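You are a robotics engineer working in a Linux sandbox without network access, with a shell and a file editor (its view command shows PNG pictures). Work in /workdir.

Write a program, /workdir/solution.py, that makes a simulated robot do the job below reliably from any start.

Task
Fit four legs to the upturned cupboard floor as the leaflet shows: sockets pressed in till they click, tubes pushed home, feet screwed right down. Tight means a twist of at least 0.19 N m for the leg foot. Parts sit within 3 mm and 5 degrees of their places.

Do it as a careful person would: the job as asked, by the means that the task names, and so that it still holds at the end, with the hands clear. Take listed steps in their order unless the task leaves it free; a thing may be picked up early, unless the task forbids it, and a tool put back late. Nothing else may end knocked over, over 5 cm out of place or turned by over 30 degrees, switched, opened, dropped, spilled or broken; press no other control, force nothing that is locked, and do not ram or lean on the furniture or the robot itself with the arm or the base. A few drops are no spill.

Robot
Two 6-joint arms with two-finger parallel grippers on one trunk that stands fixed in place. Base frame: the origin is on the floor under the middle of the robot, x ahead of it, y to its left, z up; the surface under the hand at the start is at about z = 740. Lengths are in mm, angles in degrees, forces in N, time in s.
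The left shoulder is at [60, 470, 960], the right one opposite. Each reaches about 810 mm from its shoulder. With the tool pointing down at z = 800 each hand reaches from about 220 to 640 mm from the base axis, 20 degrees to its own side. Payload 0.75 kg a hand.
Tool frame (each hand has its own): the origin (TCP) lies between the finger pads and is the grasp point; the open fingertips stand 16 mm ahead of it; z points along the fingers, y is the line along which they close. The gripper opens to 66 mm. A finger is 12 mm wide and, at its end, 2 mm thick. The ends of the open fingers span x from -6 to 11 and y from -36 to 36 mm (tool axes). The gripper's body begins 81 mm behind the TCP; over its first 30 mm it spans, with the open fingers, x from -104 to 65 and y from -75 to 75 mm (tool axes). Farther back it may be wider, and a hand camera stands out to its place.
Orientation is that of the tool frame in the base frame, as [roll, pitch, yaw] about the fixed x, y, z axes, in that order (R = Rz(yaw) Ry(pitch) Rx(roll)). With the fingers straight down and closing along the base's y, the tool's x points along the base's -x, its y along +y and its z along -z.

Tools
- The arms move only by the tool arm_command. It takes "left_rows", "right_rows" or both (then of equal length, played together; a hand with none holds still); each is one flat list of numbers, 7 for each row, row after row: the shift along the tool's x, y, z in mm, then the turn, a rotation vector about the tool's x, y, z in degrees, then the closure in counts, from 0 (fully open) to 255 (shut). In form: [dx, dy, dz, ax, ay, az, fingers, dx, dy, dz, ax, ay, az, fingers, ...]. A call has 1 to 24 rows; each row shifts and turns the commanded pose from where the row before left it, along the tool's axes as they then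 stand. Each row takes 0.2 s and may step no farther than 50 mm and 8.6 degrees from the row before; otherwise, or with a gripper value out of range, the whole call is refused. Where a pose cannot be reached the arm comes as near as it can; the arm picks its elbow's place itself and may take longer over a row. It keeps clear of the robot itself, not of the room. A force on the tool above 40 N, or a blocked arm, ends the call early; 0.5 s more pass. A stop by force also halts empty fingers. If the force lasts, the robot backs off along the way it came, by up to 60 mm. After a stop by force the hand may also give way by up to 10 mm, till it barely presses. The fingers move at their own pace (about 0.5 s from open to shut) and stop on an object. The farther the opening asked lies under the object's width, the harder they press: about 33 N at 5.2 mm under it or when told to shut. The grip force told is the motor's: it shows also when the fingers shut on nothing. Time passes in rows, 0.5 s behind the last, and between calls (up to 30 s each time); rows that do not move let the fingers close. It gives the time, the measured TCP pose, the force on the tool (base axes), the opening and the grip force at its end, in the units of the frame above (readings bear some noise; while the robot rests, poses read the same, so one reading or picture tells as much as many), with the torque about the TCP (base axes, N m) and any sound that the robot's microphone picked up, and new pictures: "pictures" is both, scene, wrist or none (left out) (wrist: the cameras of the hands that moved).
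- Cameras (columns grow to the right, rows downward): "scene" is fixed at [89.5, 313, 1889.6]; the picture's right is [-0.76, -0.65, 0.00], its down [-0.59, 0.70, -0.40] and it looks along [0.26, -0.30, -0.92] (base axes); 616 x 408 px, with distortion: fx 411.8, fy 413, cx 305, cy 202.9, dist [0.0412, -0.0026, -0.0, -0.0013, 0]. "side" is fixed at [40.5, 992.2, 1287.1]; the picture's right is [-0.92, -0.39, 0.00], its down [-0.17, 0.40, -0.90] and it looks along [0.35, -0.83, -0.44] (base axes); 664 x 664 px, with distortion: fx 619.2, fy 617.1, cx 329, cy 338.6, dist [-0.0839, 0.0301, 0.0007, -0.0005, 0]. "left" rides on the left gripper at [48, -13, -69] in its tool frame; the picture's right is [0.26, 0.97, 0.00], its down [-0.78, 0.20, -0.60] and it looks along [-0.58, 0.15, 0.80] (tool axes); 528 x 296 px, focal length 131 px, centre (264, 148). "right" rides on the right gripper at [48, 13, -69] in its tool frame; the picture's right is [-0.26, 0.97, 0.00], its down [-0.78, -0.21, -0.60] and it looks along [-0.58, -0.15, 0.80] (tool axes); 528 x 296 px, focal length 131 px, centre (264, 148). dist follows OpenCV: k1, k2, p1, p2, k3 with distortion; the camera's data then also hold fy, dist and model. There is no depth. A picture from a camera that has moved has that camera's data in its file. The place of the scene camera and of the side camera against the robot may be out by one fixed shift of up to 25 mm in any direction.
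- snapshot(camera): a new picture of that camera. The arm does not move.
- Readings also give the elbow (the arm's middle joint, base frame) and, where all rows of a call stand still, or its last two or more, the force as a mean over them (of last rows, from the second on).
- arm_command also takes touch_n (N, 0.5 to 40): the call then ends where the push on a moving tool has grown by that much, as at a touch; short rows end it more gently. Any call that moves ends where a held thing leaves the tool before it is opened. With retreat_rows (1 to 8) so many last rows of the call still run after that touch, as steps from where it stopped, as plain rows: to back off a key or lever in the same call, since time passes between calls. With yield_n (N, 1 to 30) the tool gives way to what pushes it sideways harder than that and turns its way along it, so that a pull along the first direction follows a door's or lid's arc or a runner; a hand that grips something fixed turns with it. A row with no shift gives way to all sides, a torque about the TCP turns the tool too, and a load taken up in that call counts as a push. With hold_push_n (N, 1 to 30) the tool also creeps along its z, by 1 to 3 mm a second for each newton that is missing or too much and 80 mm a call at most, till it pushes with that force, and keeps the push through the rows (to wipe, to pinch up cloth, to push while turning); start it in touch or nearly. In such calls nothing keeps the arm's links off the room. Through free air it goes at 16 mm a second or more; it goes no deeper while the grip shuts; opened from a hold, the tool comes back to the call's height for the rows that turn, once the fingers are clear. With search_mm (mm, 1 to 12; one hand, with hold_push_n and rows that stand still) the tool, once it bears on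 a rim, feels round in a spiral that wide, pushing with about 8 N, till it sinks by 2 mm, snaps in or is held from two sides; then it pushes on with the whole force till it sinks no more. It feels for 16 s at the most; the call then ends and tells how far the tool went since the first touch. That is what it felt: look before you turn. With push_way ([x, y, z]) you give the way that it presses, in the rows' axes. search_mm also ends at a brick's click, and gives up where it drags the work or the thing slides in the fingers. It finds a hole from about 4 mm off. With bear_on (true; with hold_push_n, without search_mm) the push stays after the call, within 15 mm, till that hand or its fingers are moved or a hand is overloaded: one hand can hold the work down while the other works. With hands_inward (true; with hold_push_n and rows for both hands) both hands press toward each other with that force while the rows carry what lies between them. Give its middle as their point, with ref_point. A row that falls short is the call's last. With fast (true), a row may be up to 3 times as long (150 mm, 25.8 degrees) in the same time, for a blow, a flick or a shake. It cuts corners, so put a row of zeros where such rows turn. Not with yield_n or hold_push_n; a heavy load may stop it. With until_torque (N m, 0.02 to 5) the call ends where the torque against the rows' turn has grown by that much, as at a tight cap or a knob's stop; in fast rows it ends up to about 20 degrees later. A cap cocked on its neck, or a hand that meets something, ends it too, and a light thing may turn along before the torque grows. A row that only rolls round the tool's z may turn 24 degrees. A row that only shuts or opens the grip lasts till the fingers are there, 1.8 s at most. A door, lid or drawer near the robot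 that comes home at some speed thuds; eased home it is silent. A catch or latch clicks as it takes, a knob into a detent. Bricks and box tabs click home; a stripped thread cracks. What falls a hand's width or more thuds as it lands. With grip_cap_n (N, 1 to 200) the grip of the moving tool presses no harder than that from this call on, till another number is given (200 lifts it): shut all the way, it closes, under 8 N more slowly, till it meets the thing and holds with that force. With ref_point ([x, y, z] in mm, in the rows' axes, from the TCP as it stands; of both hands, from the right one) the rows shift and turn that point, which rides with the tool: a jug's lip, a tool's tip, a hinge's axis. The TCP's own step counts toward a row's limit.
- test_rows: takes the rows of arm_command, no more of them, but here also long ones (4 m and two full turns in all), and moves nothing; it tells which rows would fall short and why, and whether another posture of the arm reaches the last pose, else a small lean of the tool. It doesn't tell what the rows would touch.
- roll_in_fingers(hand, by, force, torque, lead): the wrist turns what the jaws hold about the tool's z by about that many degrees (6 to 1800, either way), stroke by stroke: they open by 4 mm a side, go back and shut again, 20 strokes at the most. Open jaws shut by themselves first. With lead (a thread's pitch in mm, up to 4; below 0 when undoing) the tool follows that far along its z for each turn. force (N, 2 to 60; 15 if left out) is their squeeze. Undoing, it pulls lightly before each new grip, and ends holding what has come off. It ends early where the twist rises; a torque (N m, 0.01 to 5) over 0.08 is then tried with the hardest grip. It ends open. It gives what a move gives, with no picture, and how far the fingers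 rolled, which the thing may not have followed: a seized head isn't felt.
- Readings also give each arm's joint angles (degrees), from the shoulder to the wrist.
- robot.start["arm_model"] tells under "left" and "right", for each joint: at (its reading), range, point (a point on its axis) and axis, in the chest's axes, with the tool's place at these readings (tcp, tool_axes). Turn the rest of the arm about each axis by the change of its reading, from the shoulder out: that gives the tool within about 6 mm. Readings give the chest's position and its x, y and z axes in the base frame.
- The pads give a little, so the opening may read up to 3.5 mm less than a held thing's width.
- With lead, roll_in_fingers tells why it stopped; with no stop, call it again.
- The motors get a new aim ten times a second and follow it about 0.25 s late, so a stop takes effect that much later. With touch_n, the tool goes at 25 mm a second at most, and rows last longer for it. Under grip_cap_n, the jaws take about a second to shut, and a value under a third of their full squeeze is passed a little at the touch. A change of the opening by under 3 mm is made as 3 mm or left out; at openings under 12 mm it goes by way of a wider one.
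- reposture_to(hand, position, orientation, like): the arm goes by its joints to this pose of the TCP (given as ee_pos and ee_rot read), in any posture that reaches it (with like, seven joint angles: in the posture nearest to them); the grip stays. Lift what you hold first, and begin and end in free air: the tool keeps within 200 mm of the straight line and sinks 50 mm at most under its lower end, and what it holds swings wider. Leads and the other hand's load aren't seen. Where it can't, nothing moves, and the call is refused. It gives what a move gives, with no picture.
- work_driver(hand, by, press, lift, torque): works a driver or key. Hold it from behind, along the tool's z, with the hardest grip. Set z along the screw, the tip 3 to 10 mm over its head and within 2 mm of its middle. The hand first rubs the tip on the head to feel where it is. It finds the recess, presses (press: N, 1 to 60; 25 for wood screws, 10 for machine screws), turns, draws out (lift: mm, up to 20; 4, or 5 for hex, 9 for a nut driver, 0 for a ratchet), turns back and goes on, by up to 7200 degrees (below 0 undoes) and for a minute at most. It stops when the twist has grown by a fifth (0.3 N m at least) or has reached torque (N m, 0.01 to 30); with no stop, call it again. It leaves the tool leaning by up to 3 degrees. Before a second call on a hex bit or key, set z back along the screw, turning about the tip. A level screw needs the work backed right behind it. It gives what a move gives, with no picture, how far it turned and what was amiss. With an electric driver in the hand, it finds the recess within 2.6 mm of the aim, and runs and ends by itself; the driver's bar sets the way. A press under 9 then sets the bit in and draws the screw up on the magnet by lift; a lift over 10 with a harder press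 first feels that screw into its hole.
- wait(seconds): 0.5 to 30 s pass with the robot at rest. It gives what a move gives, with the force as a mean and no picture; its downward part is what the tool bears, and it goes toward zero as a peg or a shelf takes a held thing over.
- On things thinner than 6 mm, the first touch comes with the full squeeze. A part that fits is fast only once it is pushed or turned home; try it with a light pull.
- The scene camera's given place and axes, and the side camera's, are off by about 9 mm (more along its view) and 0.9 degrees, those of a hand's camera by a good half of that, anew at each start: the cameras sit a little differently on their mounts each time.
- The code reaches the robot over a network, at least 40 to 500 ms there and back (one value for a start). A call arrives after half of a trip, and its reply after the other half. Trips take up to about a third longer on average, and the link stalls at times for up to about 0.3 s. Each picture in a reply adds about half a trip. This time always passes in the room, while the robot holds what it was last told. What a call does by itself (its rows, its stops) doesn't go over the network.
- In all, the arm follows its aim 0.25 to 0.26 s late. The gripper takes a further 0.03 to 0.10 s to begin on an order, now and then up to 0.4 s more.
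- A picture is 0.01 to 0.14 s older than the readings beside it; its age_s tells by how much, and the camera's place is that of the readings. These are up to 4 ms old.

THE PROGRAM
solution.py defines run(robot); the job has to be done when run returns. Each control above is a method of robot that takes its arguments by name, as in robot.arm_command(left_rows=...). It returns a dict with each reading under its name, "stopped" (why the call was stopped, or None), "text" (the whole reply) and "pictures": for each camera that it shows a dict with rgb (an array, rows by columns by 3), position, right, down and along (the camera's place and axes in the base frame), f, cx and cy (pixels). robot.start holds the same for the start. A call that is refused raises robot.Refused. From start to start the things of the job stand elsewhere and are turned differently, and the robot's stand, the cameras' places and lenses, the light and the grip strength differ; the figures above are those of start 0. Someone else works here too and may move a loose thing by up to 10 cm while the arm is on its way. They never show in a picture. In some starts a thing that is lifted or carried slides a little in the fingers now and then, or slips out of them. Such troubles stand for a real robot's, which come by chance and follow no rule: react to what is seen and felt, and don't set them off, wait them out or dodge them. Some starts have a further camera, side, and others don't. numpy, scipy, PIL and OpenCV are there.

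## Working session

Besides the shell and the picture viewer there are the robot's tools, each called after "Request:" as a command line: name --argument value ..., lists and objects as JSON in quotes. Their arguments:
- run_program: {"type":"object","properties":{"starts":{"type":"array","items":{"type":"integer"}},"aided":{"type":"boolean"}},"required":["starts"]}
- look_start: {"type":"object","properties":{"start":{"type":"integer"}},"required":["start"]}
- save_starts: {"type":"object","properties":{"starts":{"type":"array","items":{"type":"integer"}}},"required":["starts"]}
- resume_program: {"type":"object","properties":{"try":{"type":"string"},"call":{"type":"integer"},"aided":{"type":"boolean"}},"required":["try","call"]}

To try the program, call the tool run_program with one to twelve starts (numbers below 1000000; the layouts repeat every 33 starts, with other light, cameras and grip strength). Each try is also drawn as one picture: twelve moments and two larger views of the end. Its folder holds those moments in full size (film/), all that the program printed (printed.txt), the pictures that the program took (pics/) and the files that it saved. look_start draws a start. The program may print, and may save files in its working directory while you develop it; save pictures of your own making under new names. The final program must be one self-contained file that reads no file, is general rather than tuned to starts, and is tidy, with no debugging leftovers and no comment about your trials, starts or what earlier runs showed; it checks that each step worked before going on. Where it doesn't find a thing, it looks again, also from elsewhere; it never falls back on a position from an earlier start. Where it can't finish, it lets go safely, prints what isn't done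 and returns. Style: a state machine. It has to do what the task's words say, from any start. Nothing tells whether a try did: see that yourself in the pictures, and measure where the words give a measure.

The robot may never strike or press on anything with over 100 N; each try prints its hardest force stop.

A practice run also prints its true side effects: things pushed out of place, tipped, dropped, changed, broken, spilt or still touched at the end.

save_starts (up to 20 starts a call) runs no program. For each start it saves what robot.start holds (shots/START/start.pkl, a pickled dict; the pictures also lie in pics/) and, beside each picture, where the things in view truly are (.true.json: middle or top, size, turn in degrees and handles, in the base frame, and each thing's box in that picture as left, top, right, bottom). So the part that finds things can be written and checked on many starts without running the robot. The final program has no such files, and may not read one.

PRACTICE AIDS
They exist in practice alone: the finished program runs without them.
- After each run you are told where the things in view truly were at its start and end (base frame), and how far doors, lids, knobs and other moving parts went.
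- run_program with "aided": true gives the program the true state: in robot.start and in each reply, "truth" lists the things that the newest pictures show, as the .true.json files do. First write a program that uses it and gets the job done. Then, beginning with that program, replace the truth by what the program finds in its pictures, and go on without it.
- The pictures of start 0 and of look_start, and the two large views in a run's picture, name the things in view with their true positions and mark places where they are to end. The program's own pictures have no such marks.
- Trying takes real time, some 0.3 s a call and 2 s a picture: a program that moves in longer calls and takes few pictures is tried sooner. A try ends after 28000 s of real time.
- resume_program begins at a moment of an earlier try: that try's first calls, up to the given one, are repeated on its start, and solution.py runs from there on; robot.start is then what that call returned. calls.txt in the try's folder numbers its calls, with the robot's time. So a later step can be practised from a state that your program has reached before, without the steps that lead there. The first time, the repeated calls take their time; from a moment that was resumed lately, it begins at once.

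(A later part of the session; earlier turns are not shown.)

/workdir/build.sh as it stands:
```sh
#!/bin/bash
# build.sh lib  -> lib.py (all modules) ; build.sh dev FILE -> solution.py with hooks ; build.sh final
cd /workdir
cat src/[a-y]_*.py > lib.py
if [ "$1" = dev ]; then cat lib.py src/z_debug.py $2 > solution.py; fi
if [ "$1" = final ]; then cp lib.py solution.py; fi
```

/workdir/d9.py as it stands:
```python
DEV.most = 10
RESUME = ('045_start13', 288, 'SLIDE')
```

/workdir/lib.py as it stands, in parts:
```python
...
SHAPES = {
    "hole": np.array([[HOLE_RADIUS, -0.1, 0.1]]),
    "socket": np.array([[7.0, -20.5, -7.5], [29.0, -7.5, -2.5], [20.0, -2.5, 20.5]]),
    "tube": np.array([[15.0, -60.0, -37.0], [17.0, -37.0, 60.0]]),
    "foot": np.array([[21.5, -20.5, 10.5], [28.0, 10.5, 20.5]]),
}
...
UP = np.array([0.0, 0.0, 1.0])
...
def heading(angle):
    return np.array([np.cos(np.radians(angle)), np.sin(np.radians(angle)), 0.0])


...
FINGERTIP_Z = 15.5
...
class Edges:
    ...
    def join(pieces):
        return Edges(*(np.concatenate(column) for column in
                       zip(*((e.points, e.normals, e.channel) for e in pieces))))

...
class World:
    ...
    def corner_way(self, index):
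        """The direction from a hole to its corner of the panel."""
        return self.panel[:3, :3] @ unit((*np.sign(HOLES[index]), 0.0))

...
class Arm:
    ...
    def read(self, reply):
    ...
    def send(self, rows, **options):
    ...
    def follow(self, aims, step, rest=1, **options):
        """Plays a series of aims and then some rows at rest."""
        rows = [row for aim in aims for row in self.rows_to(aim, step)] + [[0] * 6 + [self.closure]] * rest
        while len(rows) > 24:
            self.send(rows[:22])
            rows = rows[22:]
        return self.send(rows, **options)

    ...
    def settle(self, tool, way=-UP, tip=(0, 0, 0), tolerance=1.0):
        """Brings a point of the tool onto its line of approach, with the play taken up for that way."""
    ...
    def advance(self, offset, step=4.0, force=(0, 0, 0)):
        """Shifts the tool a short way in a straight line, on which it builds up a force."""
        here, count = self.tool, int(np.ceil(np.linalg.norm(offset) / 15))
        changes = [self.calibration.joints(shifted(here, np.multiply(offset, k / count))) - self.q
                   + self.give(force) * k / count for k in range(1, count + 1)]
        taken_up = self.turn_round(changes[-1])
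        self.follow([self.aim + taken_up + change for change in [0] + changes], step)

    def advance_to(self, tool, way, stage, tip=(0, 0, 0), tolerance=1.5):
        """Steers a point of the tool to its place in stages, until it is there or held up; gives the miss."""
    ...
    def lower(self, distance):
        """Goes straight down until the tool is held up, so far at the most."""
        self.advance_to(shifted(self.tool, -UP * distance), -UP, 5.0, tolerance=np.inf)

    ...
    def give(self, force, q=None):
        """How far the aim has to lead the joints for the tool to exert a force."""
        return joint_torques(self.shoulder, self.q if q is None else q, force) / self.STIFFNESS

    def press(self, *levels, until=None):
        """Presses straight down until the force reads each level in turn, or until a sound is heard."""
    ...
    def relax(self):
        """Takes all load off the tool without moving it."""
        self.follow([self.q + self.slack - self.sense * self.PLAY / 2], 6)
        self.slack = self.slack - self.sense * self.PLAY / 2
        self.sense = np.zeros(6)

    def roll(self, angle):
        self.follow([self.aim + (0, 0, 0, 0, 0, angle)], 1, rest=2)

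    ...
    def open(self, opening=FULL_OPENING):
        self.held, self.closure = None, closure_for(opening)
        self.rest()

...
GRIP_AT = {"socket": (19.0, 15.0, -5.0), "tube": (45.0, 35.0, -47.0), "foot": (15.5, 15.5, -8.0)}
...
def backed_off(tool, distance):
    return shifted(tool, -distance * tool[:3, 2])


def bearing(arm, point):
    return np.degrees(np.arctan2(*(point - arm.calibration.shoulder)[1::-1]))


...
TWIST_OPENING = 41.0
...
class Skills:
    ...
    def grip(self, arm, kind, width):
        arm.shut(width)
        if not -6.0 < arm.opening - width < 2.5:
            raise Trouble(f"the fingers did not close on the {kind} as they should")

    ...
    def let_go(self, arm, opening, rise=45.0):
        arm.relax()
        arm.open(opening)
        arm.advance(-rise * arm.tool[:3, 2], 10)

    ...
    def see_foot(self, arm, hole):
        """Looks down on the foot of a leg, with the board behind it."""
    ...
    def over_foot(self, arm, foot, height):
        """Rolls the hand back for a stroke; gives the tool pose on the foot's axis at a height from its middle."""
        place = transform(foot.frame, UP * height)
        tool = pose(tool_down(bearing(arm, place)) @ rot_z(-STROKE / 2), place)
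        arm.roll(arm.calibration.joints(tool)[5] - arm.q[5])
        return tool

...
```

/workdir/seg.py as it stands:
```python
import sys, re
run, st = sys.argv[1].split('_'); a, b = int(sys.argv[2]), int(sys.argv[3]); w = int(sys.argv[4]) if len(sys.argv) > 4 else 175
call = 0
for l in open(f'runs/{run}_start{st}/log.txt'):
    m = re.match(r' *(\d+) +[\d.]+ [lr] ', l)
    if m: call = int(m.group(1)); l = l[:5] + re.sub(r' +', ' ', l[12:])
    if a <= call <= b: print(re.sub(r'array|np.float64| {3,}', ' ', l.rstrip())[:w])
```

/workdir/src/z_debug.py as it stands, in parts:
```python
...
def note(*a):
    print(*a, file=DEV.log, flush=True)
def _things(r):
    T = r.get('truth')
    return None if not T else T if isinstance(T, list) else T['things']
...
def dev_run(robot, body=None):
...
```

```bash
cd /workdir; cat > t57.py <<'EOF'
import glob, re, numpy as np
for f in sorted(glob.glob('runs/04[1259]_start*/log.txt')):
    L = open(f).read().split('\n'); out = []; k = 0
    for i, l in enumerate(L):
        if l.startswith('=== TIGHTEN'): k = 0
        if 'twist<tighten' in l:
            k += 1
            if k == 3 or 'torque grew' in l:
                m = re.search(r'row (\d+)', l); M = re.search(r' M +(\S+)', l).group(1)
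                out.append('%s%s%s(%s)' % (l[12], m.group(1) if m else '-', '' if 'torque grew' in l else 'F', M))
    if out: print(f[5:16], ' '.join(out))
EOF
python3 t57.py; grep -h "torque grew" runs/049_start104/log.txt | cut -c100-420
```

```text
041_start14 r6(-0.15) l5(-0.08) r10F(-0.12) r7(-0.16) l5(-0.12)
041_start16 l8(-0.13) r4(-0.12) l4(-0.09) r3(-0.12)
041_start26 l3(-0.10) l4(-0.12) l9(-0.09) l4(-0.11)
041_start29 l4(-0.12) r5(-0.11) l9(-0.13) r4(-0.12)
041_start3/ l6(-0.12) r4(-0.10) l4(-0.10) r11(-0.14)
041_start32 l9(-0.06) l13F(-0.06) l4(-0.07) r6(-0.13) r3(-0.05)
041_start4/ r5(-0.15) l4(-0.11) r6(-0.12) l5(-0.17)
041_start6/ r4(-0.13) r5(-0.09) l8(-0.07) l8(-0.06)
041_start7/ l4(-0.11) r5(-0.06) l3(-0.19) r8(-0.08)
041_start8/ r5(-0.13) l4(-0.17) r4(-0.15) l5(-0.13)
041_start9/ r6(-0.12) l5(-0.10) l4(-0.13) r3(-0.09)
042_start12 r3(-0.11) l3(-0.16) l6(-0.09) r4(-0.08)
042_start33 l3(-0.14) r5(-0.09) l6(-0.12) r6(-0.09)
042_start34 r3(-0.08) l4(-0.09) l3(-0.09) r4(-0.07)
042_start35 l4(-0.09) r8(-0.13) r8(-0.12) l4(-0.10)
042_start44 l5(-0.11) r4(-0.12) r9(-0.09) l3(-0.07)
042_start46 r5(-0.09) l5(-0.13) r5(-0.15) l9(-0.18)
042_start50 r4(-0.09) l11(-0.11) r3(-0.08) l10(-0.09)
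042_start51 r3(-0.15) l4(-0.13) l10(-0.17) r6(-0.11)
042_start52 l5(-0.10) r6(-0.12) r4(-0.15) l3(-0.15)
042_start54 r5(-0.15) l5(-0.13) l5(-0.09) r4(-0.12)
042_start55 l8(-0.11) r5(-0.07) r5(-0.11) l6(-0.08)
045_start11 l3(-0.08) r5(-0.15) l4(-0.08) r13F(-0.12) r10(-0.05)
045_start24 l5(-0.07) l3(-0.07) r4(-0.07) r3(-0.12)
045_start27 l5(-0.07) r4(-0.10) l8(-0.07) r5(-0.09)
045_start31 l5(-0.10) l4(-0.15) r4(-0.09) r5(-0.14)
045_start9/ r6(-0.16) l4(-0.14) r3(-0.10) l5(-0.10)
049_start10 r4(-0.09) l11F(-0.14) l11F(-0.10) l12F(-0.17) l13F(-0.13) l11F(-0.12) l12F(-0.10) l11F(-0.14) l12F(-0.12) r3(-0.12)
  2.7 M -0.09 e [-0.0  4.9  2.8  0.3  0.0 67.3] g 41.2  stopped in row 4 (right hand): the torque grew by the amount asked; the commanded pose is now the measured one
  2.1 M -0.12 e [-0.1  5.6  3.4  0.2 -0.1 68.3] g 41.2  stopped in row 3 (right hand): the torque grew by the amount asked; the commanded pose is now the measured one
```

```bash
cd /workdir; python3 seg.py 049_104 740 750 135 | grep -v TRUE; python3 seg.py 049_104 900 910 135 | grep -v TRUE; grep "roll<screw" runs/049_start104/log.txt | awk '{print $3, $(NF-13), $(NF-12),$(NF-11), $(NF-10), $(NF-9), $(NF-8), $(NF-2)}' | tr '\n' ';' | cut -c1-1300
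```

```text
 740 r press<tighten P 321.9 -88.0 914.4 z 0.8 -0.0 q6 -54 F 1.4 2.3 10.7 M -0.06 e [-0.0 1.2 0.5 0.1 0.2 0.3] g 41.2
 741 r press<tighten P 322.0 -88.4 914.4 z 0.7 -0.2 q6 -54 F -0.9 -1.4 13.6 M 0.00 e [0.0 1.6 0.8 0.2 0.0 0.4] g 41.2
 742 r twist<tighten P 321.7 -88.1 914.6 z 0.7 -0.1 q6 -37 F -0.8 1.2 2.7 M -0.09 e [-0.0 4.9 2.8 0.3 0.0 67.3] g 41.2 stopped in row 4
 twist 0.0s True
 743 r relax<let_go P 322.3 -88.4 915.2 z 0.8 -0.0 q6 -37 F 1.6 1.9 -1.9 M 0.01 e [ 0.0 -0.8 -0.3 0.1 -0.0 0.4] g 41.0
 744 r rest<open P 322.4 -88.3 915.5 z 0.8 -0.0 q6 -37 F 1.9 2.7 -2.7 M 0.01 e [ 0.1 -0.8 -0.2 0.1 -0.1 0.4] g 41.0
 745 r advance<let_go P 322.5 -87.7 939.7 z 1.1 0.3 q6 -37 F -1.0 -0.3 -5.7 M -0.05 e [ 0.0 -1.0 -0.5 0.1 -0.1 0.4] g 41.0
=== CHOOSE call 745 t 1512
=== PICK call 745 t 1512 left foot(398.1,466.4,759.5 t0.0) pitch 0 open 66 -> hole 0
 746 r travel<park P 75.8 -205.2 1065.9 z -0.5 2.5 q6 -1 F 1.3 6.5 3.1 M 0.11 e [-0.2 0.6 -0.7 0.7 0.4 0.3] g 41.0
 747 r anchor<park P 74.5 -205.3 1063.2 z -0.8 1.6 q6 -0 F 0.2 -3.3 -2.0 M 0.10 e [-0.2 -0.0 -0.7 0.4 0.1 -0.0] g 41.0
 748 l anchor<take_over P 92.3 215.3 1061.8 z 6.8 0.0 q6 0 F -0.7 -0.5 0.9 M 0.01 e [-0.0 -0.4 -0.4 0.0 -0.1 0.1] g 53.1
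 749 l rest<open P 92.4 215.0 1061.8 z 6.9 -0.1 q6 0 F 0.6 -1.8 1.0 M -0.06 e [ 0.0 -0.4 -0.5 -0.1 -0.0 0.1] g 65.9
 750 l travel<go P 400.4 465.9 834.1 z 0.5 0.2 q6 0 F -0.5 0.4 2.4 M -0.05 e [ 0.2 -0.4 0.0 -0.2 -0.3 0.2] g 65.9
 900 l advance<advance_to P 332.1 202.8 913.6 z -0.0 -0.1 q6 -157 F 0.5 -1.3 3.3 M 0.12 e [ 0.2 -0.4 0.2 0.2 -0.3 0.1] g 65.9
 901 l trim<advance_to P 330.9 204.3 912.9 z -0.3 0.1 q6 -157 F 0.4 -1.6 2.7 M 0.10 e [ 0.1 -0.3 -0.1 0.1 0.2 0.1] g 65.9
 902 l advance<advance_to P 331.5 203.9 905.7 z -0.0 -0.0 q6 -157 F 1.5 -2.0 3.7 M 0.07 e [ 0.1 -0.3 -0.2 0.1 0.2 -0.1] g 65.9
 903 l advance<advance_to P 331.7 203.5 899.1 z -0.1 0.1 q6 -157 F 0.1 -2.0 3.9 M 0.05 e [ 0.1 -0.5 -0.0 0.1 0.1 -0.2] g 65.9
 904 l advance<advance_to P 331.7 203.7 893.8 z -0.1 -0.0 q6 -157 F 0.5 -1.6 3.1 M 0.08 e [ 0.1 -0.4 -0.1 0.1 0.1 -0.4] g 65.9
 905 l shut<grip P 331.8 204.5 892.6 z -0.0 0.2 q6 -157 F 1.0 -1.6 3.8 M 0.01 e [ 0.1 -0.5 -0.2 -0.0 0.2 0.0] g 53.8
 906 l press<screw P 332.0 204.3 892.2 z 0.1 0.1 q6 -157 F 1.2 -2.2 16.6 M -0.04 e [0.2 0.7 0.5 0.3 0.2 0.1] g 53.8
 907 l roll<screw P 331.4 204.1 892.2 z 0.1 0.2 q6 157 F -0.8 -0.6 14.0 M 0.09 e [0.3 0.7 0.5 0.3 0.1 0.7] g 53.8
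 908 l relax<let_go P 331.2 203.7 893.0 z 0.1 0.3 q6 157 F -0.6 1.6 -1.3 M -0.02 e [-0.1 -1.1 -0.5 0.0 -0.2 -0.3] g 53.8
 909 l rest<open P 332.0 203.0 892.8 z 0.3 0.0 q6 157 F 0.1 -0.3 -1.0 M -0.02 e [-0.1 -1.1 -0.6 0.1 0.2 -0.4] g 65.7
 910 l advance<let_go P 331.4 204.2 929.3 z 0.1 0.4 q6 157 F 0.6 0.7 -4.3 M 0.01 e [-0.1 -1.6 -1.0 -0.1 0.0 0.2] g 65.7
=== CHOOSE call 910 t 1842
r 2.9 3.4 14.5 M 0.12 e 0.2];r 1.2 -0.0 12.6 M 0.08 e 0.5];r 3.4 2.7 12.6 M 0.04 e 0.1];r -1.1 13.6 M 0.11 e [ 0.5];l 1.4 -3.5 12.9 M 0.07 e 0.4];l 2.5 -4.1 8.9 M 0.02 e 0.3];l 3.2 -5.6 10.3 M 0.08 e 0.4];l 0.9 -2.7 15.2 M 0.00 e 0.4];l -0.8 -0.6 14.0 M 0.09 e 0.7];l 1.0 -1.3 15.9 M 0.04 e 0.5];l -2.7 19.3 M 0.02 e [ 0.4];l -2.9 1.4 14.6 M 0.06 e 0.3];l 2.5 -2.9 16.4 M 0.02 e 0.2];l 0.3 -1.8 13.3 M 0.11 e 0.3];l -1.4 -0.6 15.3 M 0.08 e 0.7];l 4.3 -3.6 17.2 M 0.05 e 0.2];l -1.8 -0.6 17.3 M 0.07 e 0.5];l 0.4 17.3 M 0.04 e [ 0.4];r 3.7 1.9 13.6 M 0.06 e 0.2];r 4.2 3.5 16.6 M 0.08 e 0.6];r 2.3 0.4 15.6 M 0.07 e 0.1];r -3.5 15.2 M 0.12 e [ 0.2];
```

```bash
cd /workdir; cat > t58.py <<'EOF'
import glob, re, numpy as np, collections
allv = collections.defaultdict(list)
for f in sorted(glob.glob('runs/04[1259]_start*/log.txt')):
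    d = collections.defaultdict(list); k = 0
    for l in open(f):
        m = re.match(r' *\d+ +[\d.]+ ([lr]) (\S+) .* F +(\S+) +(\S+) +(\S+) M +(\S+) e \[(.*)\]', l)
        if l.startswith('==='): k = 0
        if m:
            name = m.group(2)
            if name.startswith('twist'): k += 1
            if name in ('roll<over_foot', 'roll<screw', 'roll<tighten', 'press<tighten', 'press<screw', 'twist<tighten'):
                name += str(k) if name.endswith('tighten') else ''
                v = (float(m.group(6)), float(m.group(7).split()[5]), float(m.group(5))); d[m.group(1), name].append(v); allv[name].append(v)
    if '049' in f or '042_start5' in f:
        print(f[5:16], ' | '.join(s + ' ' + ' '.join('%.2f' % np.mean(d[s, n], 0)[0] for n in ('roll<over_foot', 'roll<screw', 'press<tighten0', 'roll<tighten0', 'press<tighten1', 'roll<tighten1') if d[s, n]) for s in 'lr'))
for n, v in allv.items(): print(n, len(v), np.mean(v, 0).round(2), np.std(v, 0).round(2))
EOF
python3 t58.py; grep -ln "until_torque" *.py | tr '\n' ' '; grep -h -B3 -A3 "TIGHT_TORQUE\|until_torque" src_bak_ctx/i_skills.py | head -50
```

```text
042_start50 l -0.10 0.06 -0.05 0.07 -0.04 0.03 | r -0.10 0.11 0.04 0.15 -0.03 0.14
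042_start51 l -0.10 0.09 0.04 0.11 -0.02 0.08 | r -0.08 0.10 0.02 0.14 -0.01 0.14
042_start52 l -0.11 0.11 0.02 0.16 0.02 0.17 | r -0.09 0.08 0.02 0.11 -0.06 0.08
042_start54 l -0.11 0.11 0.05 0.14 -0.01 0.13 | r -0.08 0.13 0.04 0.15 0.02 0.15
042_start55 l -0.10 0.10 0.03 0.13 -0.01 0.08 | r -0.12 0.12 0.05 0.14 -0.01 0.13
049_start10 l -0.10 0.05 -0.06 -0.00 -0.12 0.02 | r -0.08 0.09 -0.05 0.12 -0.02 0.17
roll<over_foot 581 [-0.1  -0.35  0.92] [0.03 0.17 1.13]
press<screw 614 [ 0.    0.03 17.05] [0.07 0.21 1.74]
roll<screw 459 [ 0.1   0.39 14.  ] [0.04 0.19 2.15]
press<tighten0 392 [2.000e-02 8.000e-02 2.312e+01] [0.07 0.18 5.82]
roll<tighten0 121 [ 0.12  0.45 29.95] [0.06 0.19 1.65]
twist<tighten1 121 [-0.12 55.99  2.5 ] [0.03 5.8  1.69]
press<tighten1 412 [-2.000e-02  3.200e-01  2.275e+01] [0.05 0.21 6.04]
roll<tighten1 121 [ 0.12  0.88 30.28] [0.06 0.27 2.5 ]
twist<tighten2 121 [-0.12 55.28  2.29] [0.03 8.13 1.58]
press<tighten2 210 [-0.02  0.33 13.4 ] [0.05 0.19 2.15]
twist<tighten3 120 [-0.11 52.37  1.92] [ 0.03 17.98  1.31]
d8.py e2.py lib.py lib_old.py solution.py # A foot's thread, the roll of one stroke, and the torque beyond the wrist's friction (N m) that shows it tight.
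THREAD_DEPTH, THREAD_TURNS = 12.0, 3
STROKE = 315.0
TIGHT_TORQUE = 0.07
TWIST_OPENING = 41.0
MOST_STROKES = 7

--
            arm.roll(20)
            arm.twist()
        arm.press(15)
        if arm.twist(until_torque=TIGHT_TORQUE):
            world.tight.add(hole)
        self.let_go(arm, TWIST_OPENING, 20.0)
```

```bash
cd /workdir; cat d8.py; grep -l "def probe\|until_torque=t" runs/0*/solution.py | head; for d in runs/0[23]*; do if grep -q "$(head -c 60 d8.py | tail -c 25)" $d/solution.py 2>/dev/null; then echo $d; fi; done | head; ls -la --time-style=full-iso d[2-8].py | awk '{print $6,$7,$9}'; grep -l "torque grew" runs/*/log.txt runs/*/printed.txt | sed 's/_start.*//' | uniq -c | tr '\n' ' '
```

```text
import sys
exec(open('/workdir/d6.py').read().split('def body')[0].split('\n', 1)[1])
RESUME = ('033_start0', 947, 'SCREW')
_tw = Arm.twist
def tw(L, **o):
    if not o: r = _tw(L); rep(L, 'ramp'); return r
    for T in (0.06, 0.09, 0.12, 0.15, 0.18, 0.22):
        if L.q[5] > 70: L.relax(); L.advance(UP * 12, 6); L.roll(-200); L.lower(20)
        L.press(15); q = L.q[5]; r = _tw(L, until_torque=T); rep(L, 'T%.2f %s %d' % (T, r, L.q[5] - q))
    return r
Arm.twist = tw
def body(job, state):
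    job.step(State.TIGHTEN)
def run(robot): dev_run(robot, body)
runs/032_start0/solution.py
runs/032_start18/solution.py
runs/032_start19/solution.py
runs/032_start28/solution.py
runs/032_start8/solution.py
runs/032_start9/solution.py
runs/033_start0/solution.py
runs/033_start18/solution.py
runs/033_start19/solution.py
runs/033_start28/solution.py
runs/038_start0
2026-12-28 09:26:49.081432871 d2.py
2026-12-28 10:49:12.953210847 d3.py
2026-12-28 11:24:42.325115219 d4.py
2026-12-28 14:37:25.500190679 d5.py
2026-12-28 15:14:09.324187916 d6.py
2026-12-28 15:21:55.257534484 d7.py
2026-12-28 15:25:56.600465196 d8.py
      1 runs/032       4 runs/033       1 runs/038       8 runs/039      11 runs/041      11 runs/042       3 runs/044       5 runs/045       1 runs/047       1 runs/049       1 runs/022 
```

```bash
cd /workdir; cat d6.py | cut -c1-220; cat d7.py | cut -c1-220; for r in 034 035 036 037 038; do for d in runs/${r}_*; do echo "== $d"; cut -c1-150 $d/printed.txt | head -24; done; done
```

```text
RESUME = ('033_start0', 947, 'SCREW')
def rep(L, tag, ref=[]):
    r = L.follow([], 0, pictures='wrist')
    T = {t['name'].split()[-1]: t for t in _things(r) if np.linalg.norm((np.array(t['centre']) - L.tool[:3, 3])[:2]) < 40 or 'panel' in t['name']}
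    rel = (T['foot']['yaw'] - T['tube']['yaw']) % 360 if 'foot' in T and 'tube' in T else np.nan
    if not ref: ref.append(rel - 24)
    t = np.cross(UP, heading(bearing(L, L.tool[:3, 3])))
    note('#### %-10s d %.0f q6 %.0f z %.1f side %.1f Fz %.1f M %.2f' % (tag, (rel - ref[0] + 180) % 360 - 180, L.q[5], L.tool[2, 3], -L.force @ t, L.force[2], r[L.side + '_moment'][2]), ' '.join(_fmt(T[k]) for k in ('soc
def body(job, state):
    L = job.arm; sk, w = job.skills, job.world
    L.open(); foot = sk.see_foot(L, job.hole); sk.grip_foot(L, foot, -150); rep(L, 'start'); L.sound = None
    L.press(22, 32); rep(L, 'press'); L.roll(45); rep(L, 'roll')
    t = np.cross(UP, heading(bearing(L, L.tool[:3, 3])))
    for k in range(4):
        L.follow(np.linspace(L.aim, L.aim + L.give(3.0 * t), 3)[1:], 6, rest=2); L.slack = L.slack + L.give(3.0 * t) * 0; rep(L, 'side %d' % (3 * k + 3))
        L.roll(45); rep(L, 'roll')
    L.follow(np.linspace(L.aim, L.aim - L.give(12.0 * t), 5)[1:], 6, rest=2); rep(L, 'back')
    sk.let_go(L, 66, 36.); rep(L, 'end')
def run(robot): dev_run(robot, body)
RESUME = ('033_start0', 947, 'SCREW')
def rep(L, tag, ref=[]):
    r = L.follow([], 0, pictures='wrist')
    T = {t['name'].split()[-1]: t for t in _things(r) if np.linalg.norm((np.array(t['centre']) - L.tool[:3, 3])[:2]) < 40 or 'panel' in t['name']}
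    rel = (T['foot']['yaw'] - T['tube']['yaw']) % 360 if 'foot' in T and 'tube' in T else np.nan
    if not ref: ref.append(rel - 24)
    t = np.cross(UP, heading(bearing(L, L.tool[:3, 3])))
    note('#### %-10s d %.0f q6 %.0f z %.1f side %.1f Fz %.1f M %.2f' % (tag, (rel - ref[0] + 180) % 360 - 180, L.q[5], L.tool[2, 3], -L.force @ t, L.force[2], r[L.side + '_moment'][2]), ' '.join(_fmt(T[k]) for k in ('soc
def body(job, state):
    L = job.arm; sk, w = job.skills, job.world
    L.open(); foot = sk.see_foot(L, job.hole); L.sound = None
    top = transform(foot.frame, UP * (20.5 + FINGERTIP_Z)); tool = pose(tool_down(bearing(L, top)) @ rot_z(-155), top)
    L.roll(L.calibration.joints(tool)[5] - L.q[5]); L.open(40.0)
    L.settle(backed_off(tool, 9), tolerance=1.0); L.advance_to(backed_off(tool, 1.5), -UP, 4.0, tolerance=0.8); rep(L, 'start'); L.lower(8.0); rep(L, 'down')
    L.press(22, 30); L.roll(20); rep(L, 'roll')
    L.press(34); L.roll(40); rep(L, 'roll')
    for rate in (1.5, 4, 12, 24):
        try: L.follow([L.aim + k * (L.give(-UP * rate) + (0, 0, 0, 0, 0, 8)) + (0, 0, 0, 0, 0, 0) for k in range(1, 2 + int(24 // rate))], 50)
        except Stopped as e: note('####', str(e)[:100])
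        rep(L, 'rate %d' % rate)
        L.press(22, 30); L.roll(15)
    L.relax(); L.advance(UP * 25, 8); rep(L, 'end')
def run(robot): dev_run(robot, body)
== runs/034_start0
end t1889 calls 1101 legs [2, 2, 3, 3]
== runs/035_start0
end t1754 calls 990 legs [2, 2, 3, 3]
== runs/036_start0
end t1809 calls 1022 legs [2, 2, 3, 3]
== runs/037_start0
end t1780 calls 1005 legs [2, 2, 3, 3]
== runs/038_start0
end t1803 calls 1009 legs [2, 2, 3, 3]
```

```bash
cd /workdir; for r in 035 036 037 038; do echo "== $r"; grep "####" runs/${r}_start0/log.txt | sed 's/ sock.*//; s/ tube(.*//' | cut -c6-70 | tr '\n' '|' | cut -c1-1100; echo; done; sed -n '/^    def tighten/,/^    # --- sliding/p' runs/022_start*/solution.py | head -0; grep -h "torque grew" runs/022*/log.txt | cut -c1-150 | head -5
```

```text
== 035
start      d 24 q6 -152 z 892.9 side 0.3 Fz 2.9 M 0.05|press      d 24 q6 -151 z 891.8 side 0.7 Fz 31.7 M 0.08|roll       d 18 q6 -107 z 891.9 side 0.3 Fz 30.3 M 0.10|side 3     d 18 q6 -106 z 891.7 side 2.1 Fz 30.3 M 0.01|roll       d 15 q6 -61 z 891.3 side 2.7 Fz 28.2 M 0.11|side 6     d 15 q6 -61 z 891.2 side 4.5 Fz 29.0 M 0.08|roll       d 15 q6 -17 z 891.2 side 5.3 Fz 29.1 M 0.10|side 9     d 14 q6 -16 z 891.0 side 7.9 Fz 30.9 M 0.01|roll       d 15 q6 29 z 890.5 side 6.1 Fz 31.1 M 0.14|side 12    d 15 q6 29 z 889.3 side 7.3 Fz 30.0 M -0.01|roll       d 2 q6 73 z 888.2 side 3.3 Fz 25.6 M 0.23|back       d 1 q6 73 z 888.1 side -4.0 Fz 27.9 M -0.06|end        d 1 q6 73 z 926.1 side -0.7 Fz -4.5 M -0.07|

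== 036
start      d 24 q6 -152 z 892.7 side 0.4 Fz 4.0 M 0.03|roll       d 19 q6 -132 z 891.9 side 0.2 Fz 29.3 M 0.06|stopped in row 8 (left hand): the force on the tool passed its li|rate 2     d 14 q6 -84 z 892.6 side -0.3 Fz 2.5 M -0.11|roll       d 15 q6 -65 z 891.8 side 0.2 Fz 29.2 M 0.07|stopped in row 6 (left hand): the force on the tool passed its li|rate 4     d 15 q6 -33 z 892.0 side -0.5 Fz 2.4 M -0.10|roll       d 15 q6 -14 z 891.4 side 0.5 Fz 29.9 M 0.05|stopped in row 4 (left hand): the force on the tool passed its li|rate 6     d 14 q6 3 z 892.0 side -0.1 Fz 2.3 M -0.12|roll       d 13 q6 22 z 891.0 side 0.3 Fz 27.2 M 0.03|stopped in row 4 (left hand): the force on the tool passed its li|rate 8     d 13 q6 39 z 891.7 side -0.5 Fz 2.6 M -0.09|roll       d 13 q6 58 z 890.7 side 0.3 Fz 29.0 M 0.09|stopped in row 3 (left hand): the force on the tool passed its li|rate 11    d 12 q6 70 z 885.1 side -0.1 Fz -3.6 M -0.08|end        d 12 q6 -152 z 927.1 side 0.3 Fz -4.7 M 0.03|

== 037
start      d 24 q6 -157 z 914.8 side 0.7 Fz 6.4 M 0.04|down       d 24 q6 -157 z 914.3 side 1.5 Fz 14.8 M 0.06|roll       d 15 q6 -137 z 913.9 side 1.3 Fz 32.5 M 0.06|roll       d 14 q6 -97 z 913.9 side 2.2 Fz 33.9 M 0.12|stopped in row 7 (left hand): the force on the tool passed its li|rate 1     d 9 q6 -58 z 914.8 side -0.1 Fz 4.7 M -0.11|stopped in row 4 (left hand): the force on the tool passed its li|rate 4     d 9 q6 -24 z 914.6 side -0.4 Fz 3.2 M -0.09|stopped in row 3 (left hand): the force on the tool passed its li|rate 12    d 9 q6 -1 z 914.7 side -0.4 Fz 2.9 M -0.07|stopped in row 3 (left hand): the force on the tool passed its li|rate 24    d 10 q6 17 z 914.4 side -0.1 Fz 2.9 M -0.11|end        d 9 q6 31 z 943.5 side -0.1 Fz -4.7 M -0.09|

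== 038
ramp       d 24 q6 -105 z 914.6 side -0.4 Fz 4.1 M -0.13|ramp       d 23 q6 -51 z 914.6 side -0.6 Fz 4.2 M -0.09|T0.06 True 29 d 23 q6 -21 z 914.5 side -0.3 Fz 2.9 M -0.08|T0.09 True 31 d 23 q6 10 z 915.0 side -0.3 Fz 2.2 M -0.09|T0.12 True 39 d 24 q6 49 z 914.8 side -0.4 Fz 2.9 M -0.14|T0.15 True 77 d 23 q6 126 z 914.7 side -0.3 Fz 3.4 M -0.05|T0.18 False 70 d 23 q6 -4 z 914.8 side -0.2 Fz 2.9 M -0.06|T0.22 False 76 d 22 q6 73 z 914.7 side -0.0 Fz 3.6 M -0.10|
grep: runs/022*/log.txt: No such file or directory
```

```bash
cd /workdir; cat > dx.py <<'EOF'
RESUME = ('049_start104', 860, 'TIGHTEN')
def rep(L, tag):
    r = L.follow([], 0, pictures='wrist')
    T = {t['name'].split()[-1]: t for t in _things(r) if np.linalg.norm((np.array(t['centre']) - L.tool[:3, 3])[:2]) < 40 or 'panel' in t['name']}
    y = lambda k: T[k]['yaw'] if k in T else np.nan
    note('#### %s: rel %.0f tube %.0f sock %.0f q6 %.0f z %.1f F %.0f,%.0f,%.0f M %.2f tilt %s %s' % (tag, (y('foot') - y('tube')) % 360, y('tube'), y('socket'), L.q[5], L.tool[2, 3], *L.force, r[L.side + '_moment'][2], T.get('tube', {}).get('tilt'), L.sound or ''))
def spin(L, rows, step, rest=0, **o):
    try: r = L.follow([L.aim + k * np.array((0, 0, 0, 0, 0, step)) for k in range(1, rows + 1)], 50, rest=rest, **o)
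    except Stopped as e: return 'S' + str(e).split()[3] + ('' if 'torque grew' in str(e) else 'F')
    return '%.2f/%.2f' % (r[L.side + '_moment'][2], L.aim[5] - L.q[5])
def on_top(job):
    L, sk = job.arm, job.skills; foot = sk.see_foot(L, job.hole)
    tool = sk.over_foot(L, foot, SHAPES["foot"][-1, 2] + FINGERTIP_Z); L.open(TWIST_OPENING)
    L.settle(backed_off(tool, 11), tolerance=1.0); return tool
def down(L, tool): L.advance_to(backed_off(tool, 3), -UP, 4.0, tolerance=0.8); L.lower(12.0)
def restroke(L, tool, touch=True):
    L.relax(); L.advance(UP * 14, 8); L.roll(-157 - L.q[5]); L.settle(backed_off(tool, 11), tolerance=1.0)
    if touch: down(L, tool)
def run(robot): dev_run(robot, body)
EOF
cat > d11.py <<'EOF'
def body(job, state):
    L = job.arm; tool = on_top(job); rep(L, 'start')
    note('#### air', [spin(L, 4, 7) for _ in range(5)], [spin(L, 4, 2) for _ in range(3)])
    L.roll(-157 - L.q[5])
    note('#### air T', [(T, spin(L, 7, 7, until_torque=T)) for T in (0.02, 0.02, 0.04, 0.04, 0.06, 0.09)])
    restroke(L, tool)
    for N in (15, 24, 33):
        out = []
        for _ in range(5): L.press(N); out.append(spin(L, 3, 7))
        note('#### N', N, out); rep(L, 'after')
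    for step in (7, 2):
        restroke(L, tool); out = []
        for T in (0.02, 0.04, 0.06, 0.09, 0.12, 0.15):
            L.press(20, 32); out.append((T, spin(L, 7, step, until_torque=T)))
        note('#### probe 32 N step', step, out); rep(L, 'after')
    restroke(L, tool, False)
EOF
cat dx.py d11.py > d9.py; ./build.sh dev d9.py
```

```text
(no output)
```

Request:
resume_program --try "049_start104" --call 860 --aided true

```text
start 104: the program ran to its end; ended at 1970 s after 116 calls; force stops 4, the hardest at 46 N; side effects: none; picture: runs/050_start104/film.png
truly, at the start (base frame, mm): leg tube middle [337.0, -255.0, 800.0], turned 101.0 degrees; leg tube middle [475.0, -230.0, 800.0], turned -90.0 degrees; leg tube middle [705.0, -318.0, 800.0], turned 33.0 degrees; leg tube middle [640.0, -303.0, 800.0], turned 10.0 degrees; leg socket middle [387.0, 345.0, 763.0], turned -90.0 degrees; leg foot middle [525.0, 518.0, 760.0], turned -54.0 degrees; leg socket middle [475.0, 345.0, 763.0], turned -90.0 degrees; leg foot middle [396.0, 450.0, 760.0], turned -14.0 degrees; leg socket middle [563.0, 345.0, 763.0], turned -90.0 degrees; leg foot middle [406.0, -387.0, 760.0], turned 60.0 degrees; leg socket middle [711.0, 384.0, 761.0], turned 73.0 degrees; leg foot middle [627.0, -386.0, 760.0], turned 167.0 degrees; cupboard floor panel middle [510.0, 59.0, 758.0], turned -90.0 degrees
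truly, at the end (base frame, mm): leg tube middle [314.0, -98.0, 823.0], turned 168.0 degrees; leg tube middle [483.0, -102.0, 823.0], turned 14.0 degrees; leg tube middle [321.0, 192.0, 823.0], turned -62.0 degrees; leg tube middle [491.0, 187.0, 823.0], turned -37.0 degrees; leg socket middle [483.0, -102.0, 765.0], turned 172.0 degrees; leg foot middle [525.0, 518.0, 760.0], turned -54.0 degrees; leg socket middle [491.0, 187.0, 765.0], turned 150.0 degrees; leg foot middle [321.0, 192.0, 878.0], turned 173.0 degrees; leg socket middle [321.0, 192.0, 765.0], turned -142.0 degrees; leg foot middle [314.0, -98.0, 878.0], turned 170.0 degrees; leg socket middle [313.0, -98.0, 765.0], turned 68.0 degrees; leg foot middle [627.0, -386.0, 760.0], turned 167.0 degrees; cupboard floor panel middle [402.0, 34.0, 758.0], turned -92.0 degrees
end t1969 calls 976 legs [3, 3, 2, 2]
```

```bash
cd /workdir; grep "####" runs/050_start104/log.txt
```

```text
#### start: rel 252 tube -126 sock -121 q6 -157 z 924.0 F -2,1,1 M 0.02 tilt 0 snap
#### air ['0.11/0.40', '0.06/0.36', '0.04/0.74', '0.07/0.47', '0.15/0.42'] ['0.08/0.58', '0.08/0.39', '0.08/0.34']
#### air T [(0.02, '0.11/0.41'), (0.02, '0.09/0.50'), (0.04, '0.09/0.42'), (0.04, '0.09/0.43'), (0.06, '0.09/0.34'), (0.09, '0.09/0.42')]
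#### N 15 ['0.10/0.66', '0.09/0.82', '0.07/0.76', '0.05/0.60', '0.12/0.46']
#### after: rel 249 tube 165 sock -122 q6 -53 z 915.3 F -4,0,20 M 0.06 tilt 2 snap
#### N 24 ['0.16/0.81', '0.22/1.04', '0.24/1.21', '0.25/1.05', '0.19/0.82']
#### after: rel 236 tube 128 sock -125 q6 52 z 917.5 F -3,6,31 M -0.03 tilt 12 snap
#### N 33 ['0.10/0.69', '0.23/0.81', '0.10/1.06', '0.04/1.06', '0.02/0.70']
#### after: rel nan tube 112 sock -130 q6 155 z 917.4 F 1,1,34 M -0.12 tilt 10 snap
#### probe 32 N step 7 [(0.02, 'S3'), (0.04, 'S3'), (0.06, '0.12/1.36'), (0.09, '0.20/1.67'), (0.12, '0.23/1.92'), (0.15, 'S5F')]
#### after: rel 235 tube 19 sock -138 q6 32 z 922.1 F 1,-1,1 M -0.05 tilt 4 snap
#### probe 32 N step 2 [(0.02, '0.08/0.84'), (0.04, '-0.02/0.62'), (0.06, '0.07/0.69'), (0.09, '0.02/0.85'), (0.12, '0.03/0.76'), (0.15, 'S7F')]
#### after: rel 235 tube -62 sock -142 q6 -75 z 915.1 F -1,1,2 M -0.16 tilt 1 snap
```

```bash
cd /workdir; cat >> dx.py <<'EOF'
def grip_foot(job):
    L, sk = job.arm, job.skills
    tool = sk.over_foot(L, sk.see_foot(L, job.hole), GRIP_AT["foot"][0])
    L.settle(backed_off(tool, 26), tolerance=1.2); L.advance_to(tool, -UP, 9.0, tolerance=1.0); sk.grip(L, "foot", 56.0); L.sound = None
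def fast(L, rows, step, **o):
    L.aim = L.aim + (0, 0, 0, 0, 0, rows * step)
    try: r = L.send([[0, 0, 0, 0, 0, step, L.closure]] * rows, fast=True, **o)
    except Stopped as e: return 'S' + str(e).split()[3] + ('' if 'torque grew' in str(e) else 'F')
    return '%.2f/%.2f' % (r[L.side + '_moment'][2], L.aim[5] - L.q[5])
EOF
cat > d11.py <<'EOF'
def body(job, state):
    L, sk = job.arm, job.skills; grip_foot(job); rep(L, 'start')
    L.press(20, 31); rep(L, 'slow ' + spin(L, 8, 7))
    L.press(31); rep(L, 'quick ' + spin(L, 4, 22.5))
    L.press(31); rep(L, 'fast ' + fast(L, 2, 70))
    sk.let_go(L, 66, 36.); rep(L, 'free'); grip_foot(job)
    t = np.cross(UP, heading(bearing(L, L.tool[:3, 3]))); t *= -np.sign(t @ job.world.corner_way(job.hole))
    L.press(20, 28); p0 = L.tool[:3, 3]
    for k in range(7):
        L.follow(np.linspace(L.aim, L.aim + L.give((4.0 if k == 0 else 2.0) * t), 3)[1:], 6, rest=1)
        s = spin(L, 6, 7); rep(L, 'side %d %s moved %.1f Ft %.1f' % (4 + 2 * k, s, (L.tool[:3, 3] - p0) @ t, -L.force @ t))
        if L.sound: break
    L.follow(np.linspace(L.aim, L.aim - L.give((4 + 2 * k) * t), 5)[1:], 6, rest=2); rep(L, 'back')
    sk.let_go(L, 66, 36.); rep(L, 'end')
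    grip_foot(job); L.roll(150); r = job.robot.roll_in_fingers(hand=L.side, by=180, force=30, torque=0.25, lead=4); note('####', r['text'][:420].replace('\n', ' ')); L.read(r); L.aim = L.q.copy(); L.closure = 0; rep(L, 'rif')
EOF
cat dx.py d11.py > d9.py; ./build.sh dev d9.py
```

```text
(no output)
```

Request:
resume_program --try "049_start104" --call 860 --aided true

```text
start 104: the program ran to its end; ended at 1788 s after 24 calls; force stops 0; side effects: leg foot2 is still touched; picture: runs/051_start104/film.png
truly, at the start (base frame, mm): leg tube middle [337.0, -255.0, 800.0], turned 101.0 degrees; leg tube middle [475.0, -230.0, 800.0], turned -90.0 degrees; leg tube middle [705.0, -318.0, 800.0], turned 33.0 degrees; leg tube middle [640.0, -303.0, 800.0], turned 10.0 degrees; leg socket middle [387.0, 345.0, 763.0], turned -90.0 degrees; leg foot middle [525.0, 518.0, 760.0], turned -54.0 degrees; leg socket middle [475.0, 345.0, 763.0], turned -90.0 degrees; leg foot middle [396.0, 450.0, 760.0], turned -14.0 degrees; leg socket middle [563.0, 345.0, 763.0], turned -90.0 degrees; leg foot middle [406.0, -387.0, 760.0], turned 60.0 degrees; leg socket middle [711.0, 384.0, 761.0], turned 73.0 degrees; leg foot middle [627.0, -386.0, 760.0], turned 167.0 degrees; cupboard floor panel middle [510.0, 59.0, 758.0], turned -90.0 degrees
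truly, at the end (base frame, mm): leg tube middle [314.0, -98.0, 823.0], turned 168.0 degrees; leg tube middle [483.0, -102.0, 823.0], turned 14.0 degrees; leg tube middle [321.0, 193.0, 822.0], turned 96.0 degrees; leg tube middle [491.0, 187.0, 823.0], turned -37.0 degrees; leg socket middle [483.0, -102.0, 765.0], turned 172.0 degrees; leg foot middle [525.0, 518.0, 760.0], turned -54.0 degrees; leg socket middle [491.0, 187.0, 765.0], turned 150.0 degrees; leg foot middle [321.0, 193.0, 878.0], turned -19.0 degrees; leg socket middle [321.0, 192.0, 765.0], turned -122.0 degrees; leg foot middle [314.0, -98.0, 878.0], turned 170.0 degrees; leg socket middle [313.0, -98.0, 765.0], turned 68.0 degrees; leg foot middle [627.0, -386.0, 760.0], turned 167.0 degrees; cupboard floor panel middle [402.0, 34.0, 758.0], turned -92.0 degrees
eply = self.robot.arm_command(**{f"{self.side}_rows": [float(x) for x in np.ravel(rows)]}, **options)
  File "solution.py", line 2524, in g
    r = f(**k); DEV.calls += 1; DEV.t = r.get('time', DEV.t); DEV.truth = _things(r) or DEV.truth; return r
           ~~~~~~~~~~~~^^
Refused: row 1 steps farther than a row can; nothing moved
```

```bash
cd /workdir; grep "####" runs/051_start104/log.txt
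```

```text
#### start: rel 252 tube -126 sock -121 q6 -157 z 891.9 F 3,-3,5 M 0.01 tilt 0 
#### slow 0.06/0.59: rel 246 tube -175 sock -122 q6 -101 z 890.3 F -2,1,32 M 0.04 tilt 0 
#### quick 0.16/0.91: rel 245 tube 96 sock -122 q6 -11 z 890.6 F -1,0,32 M -0.01 tilt 1 
```

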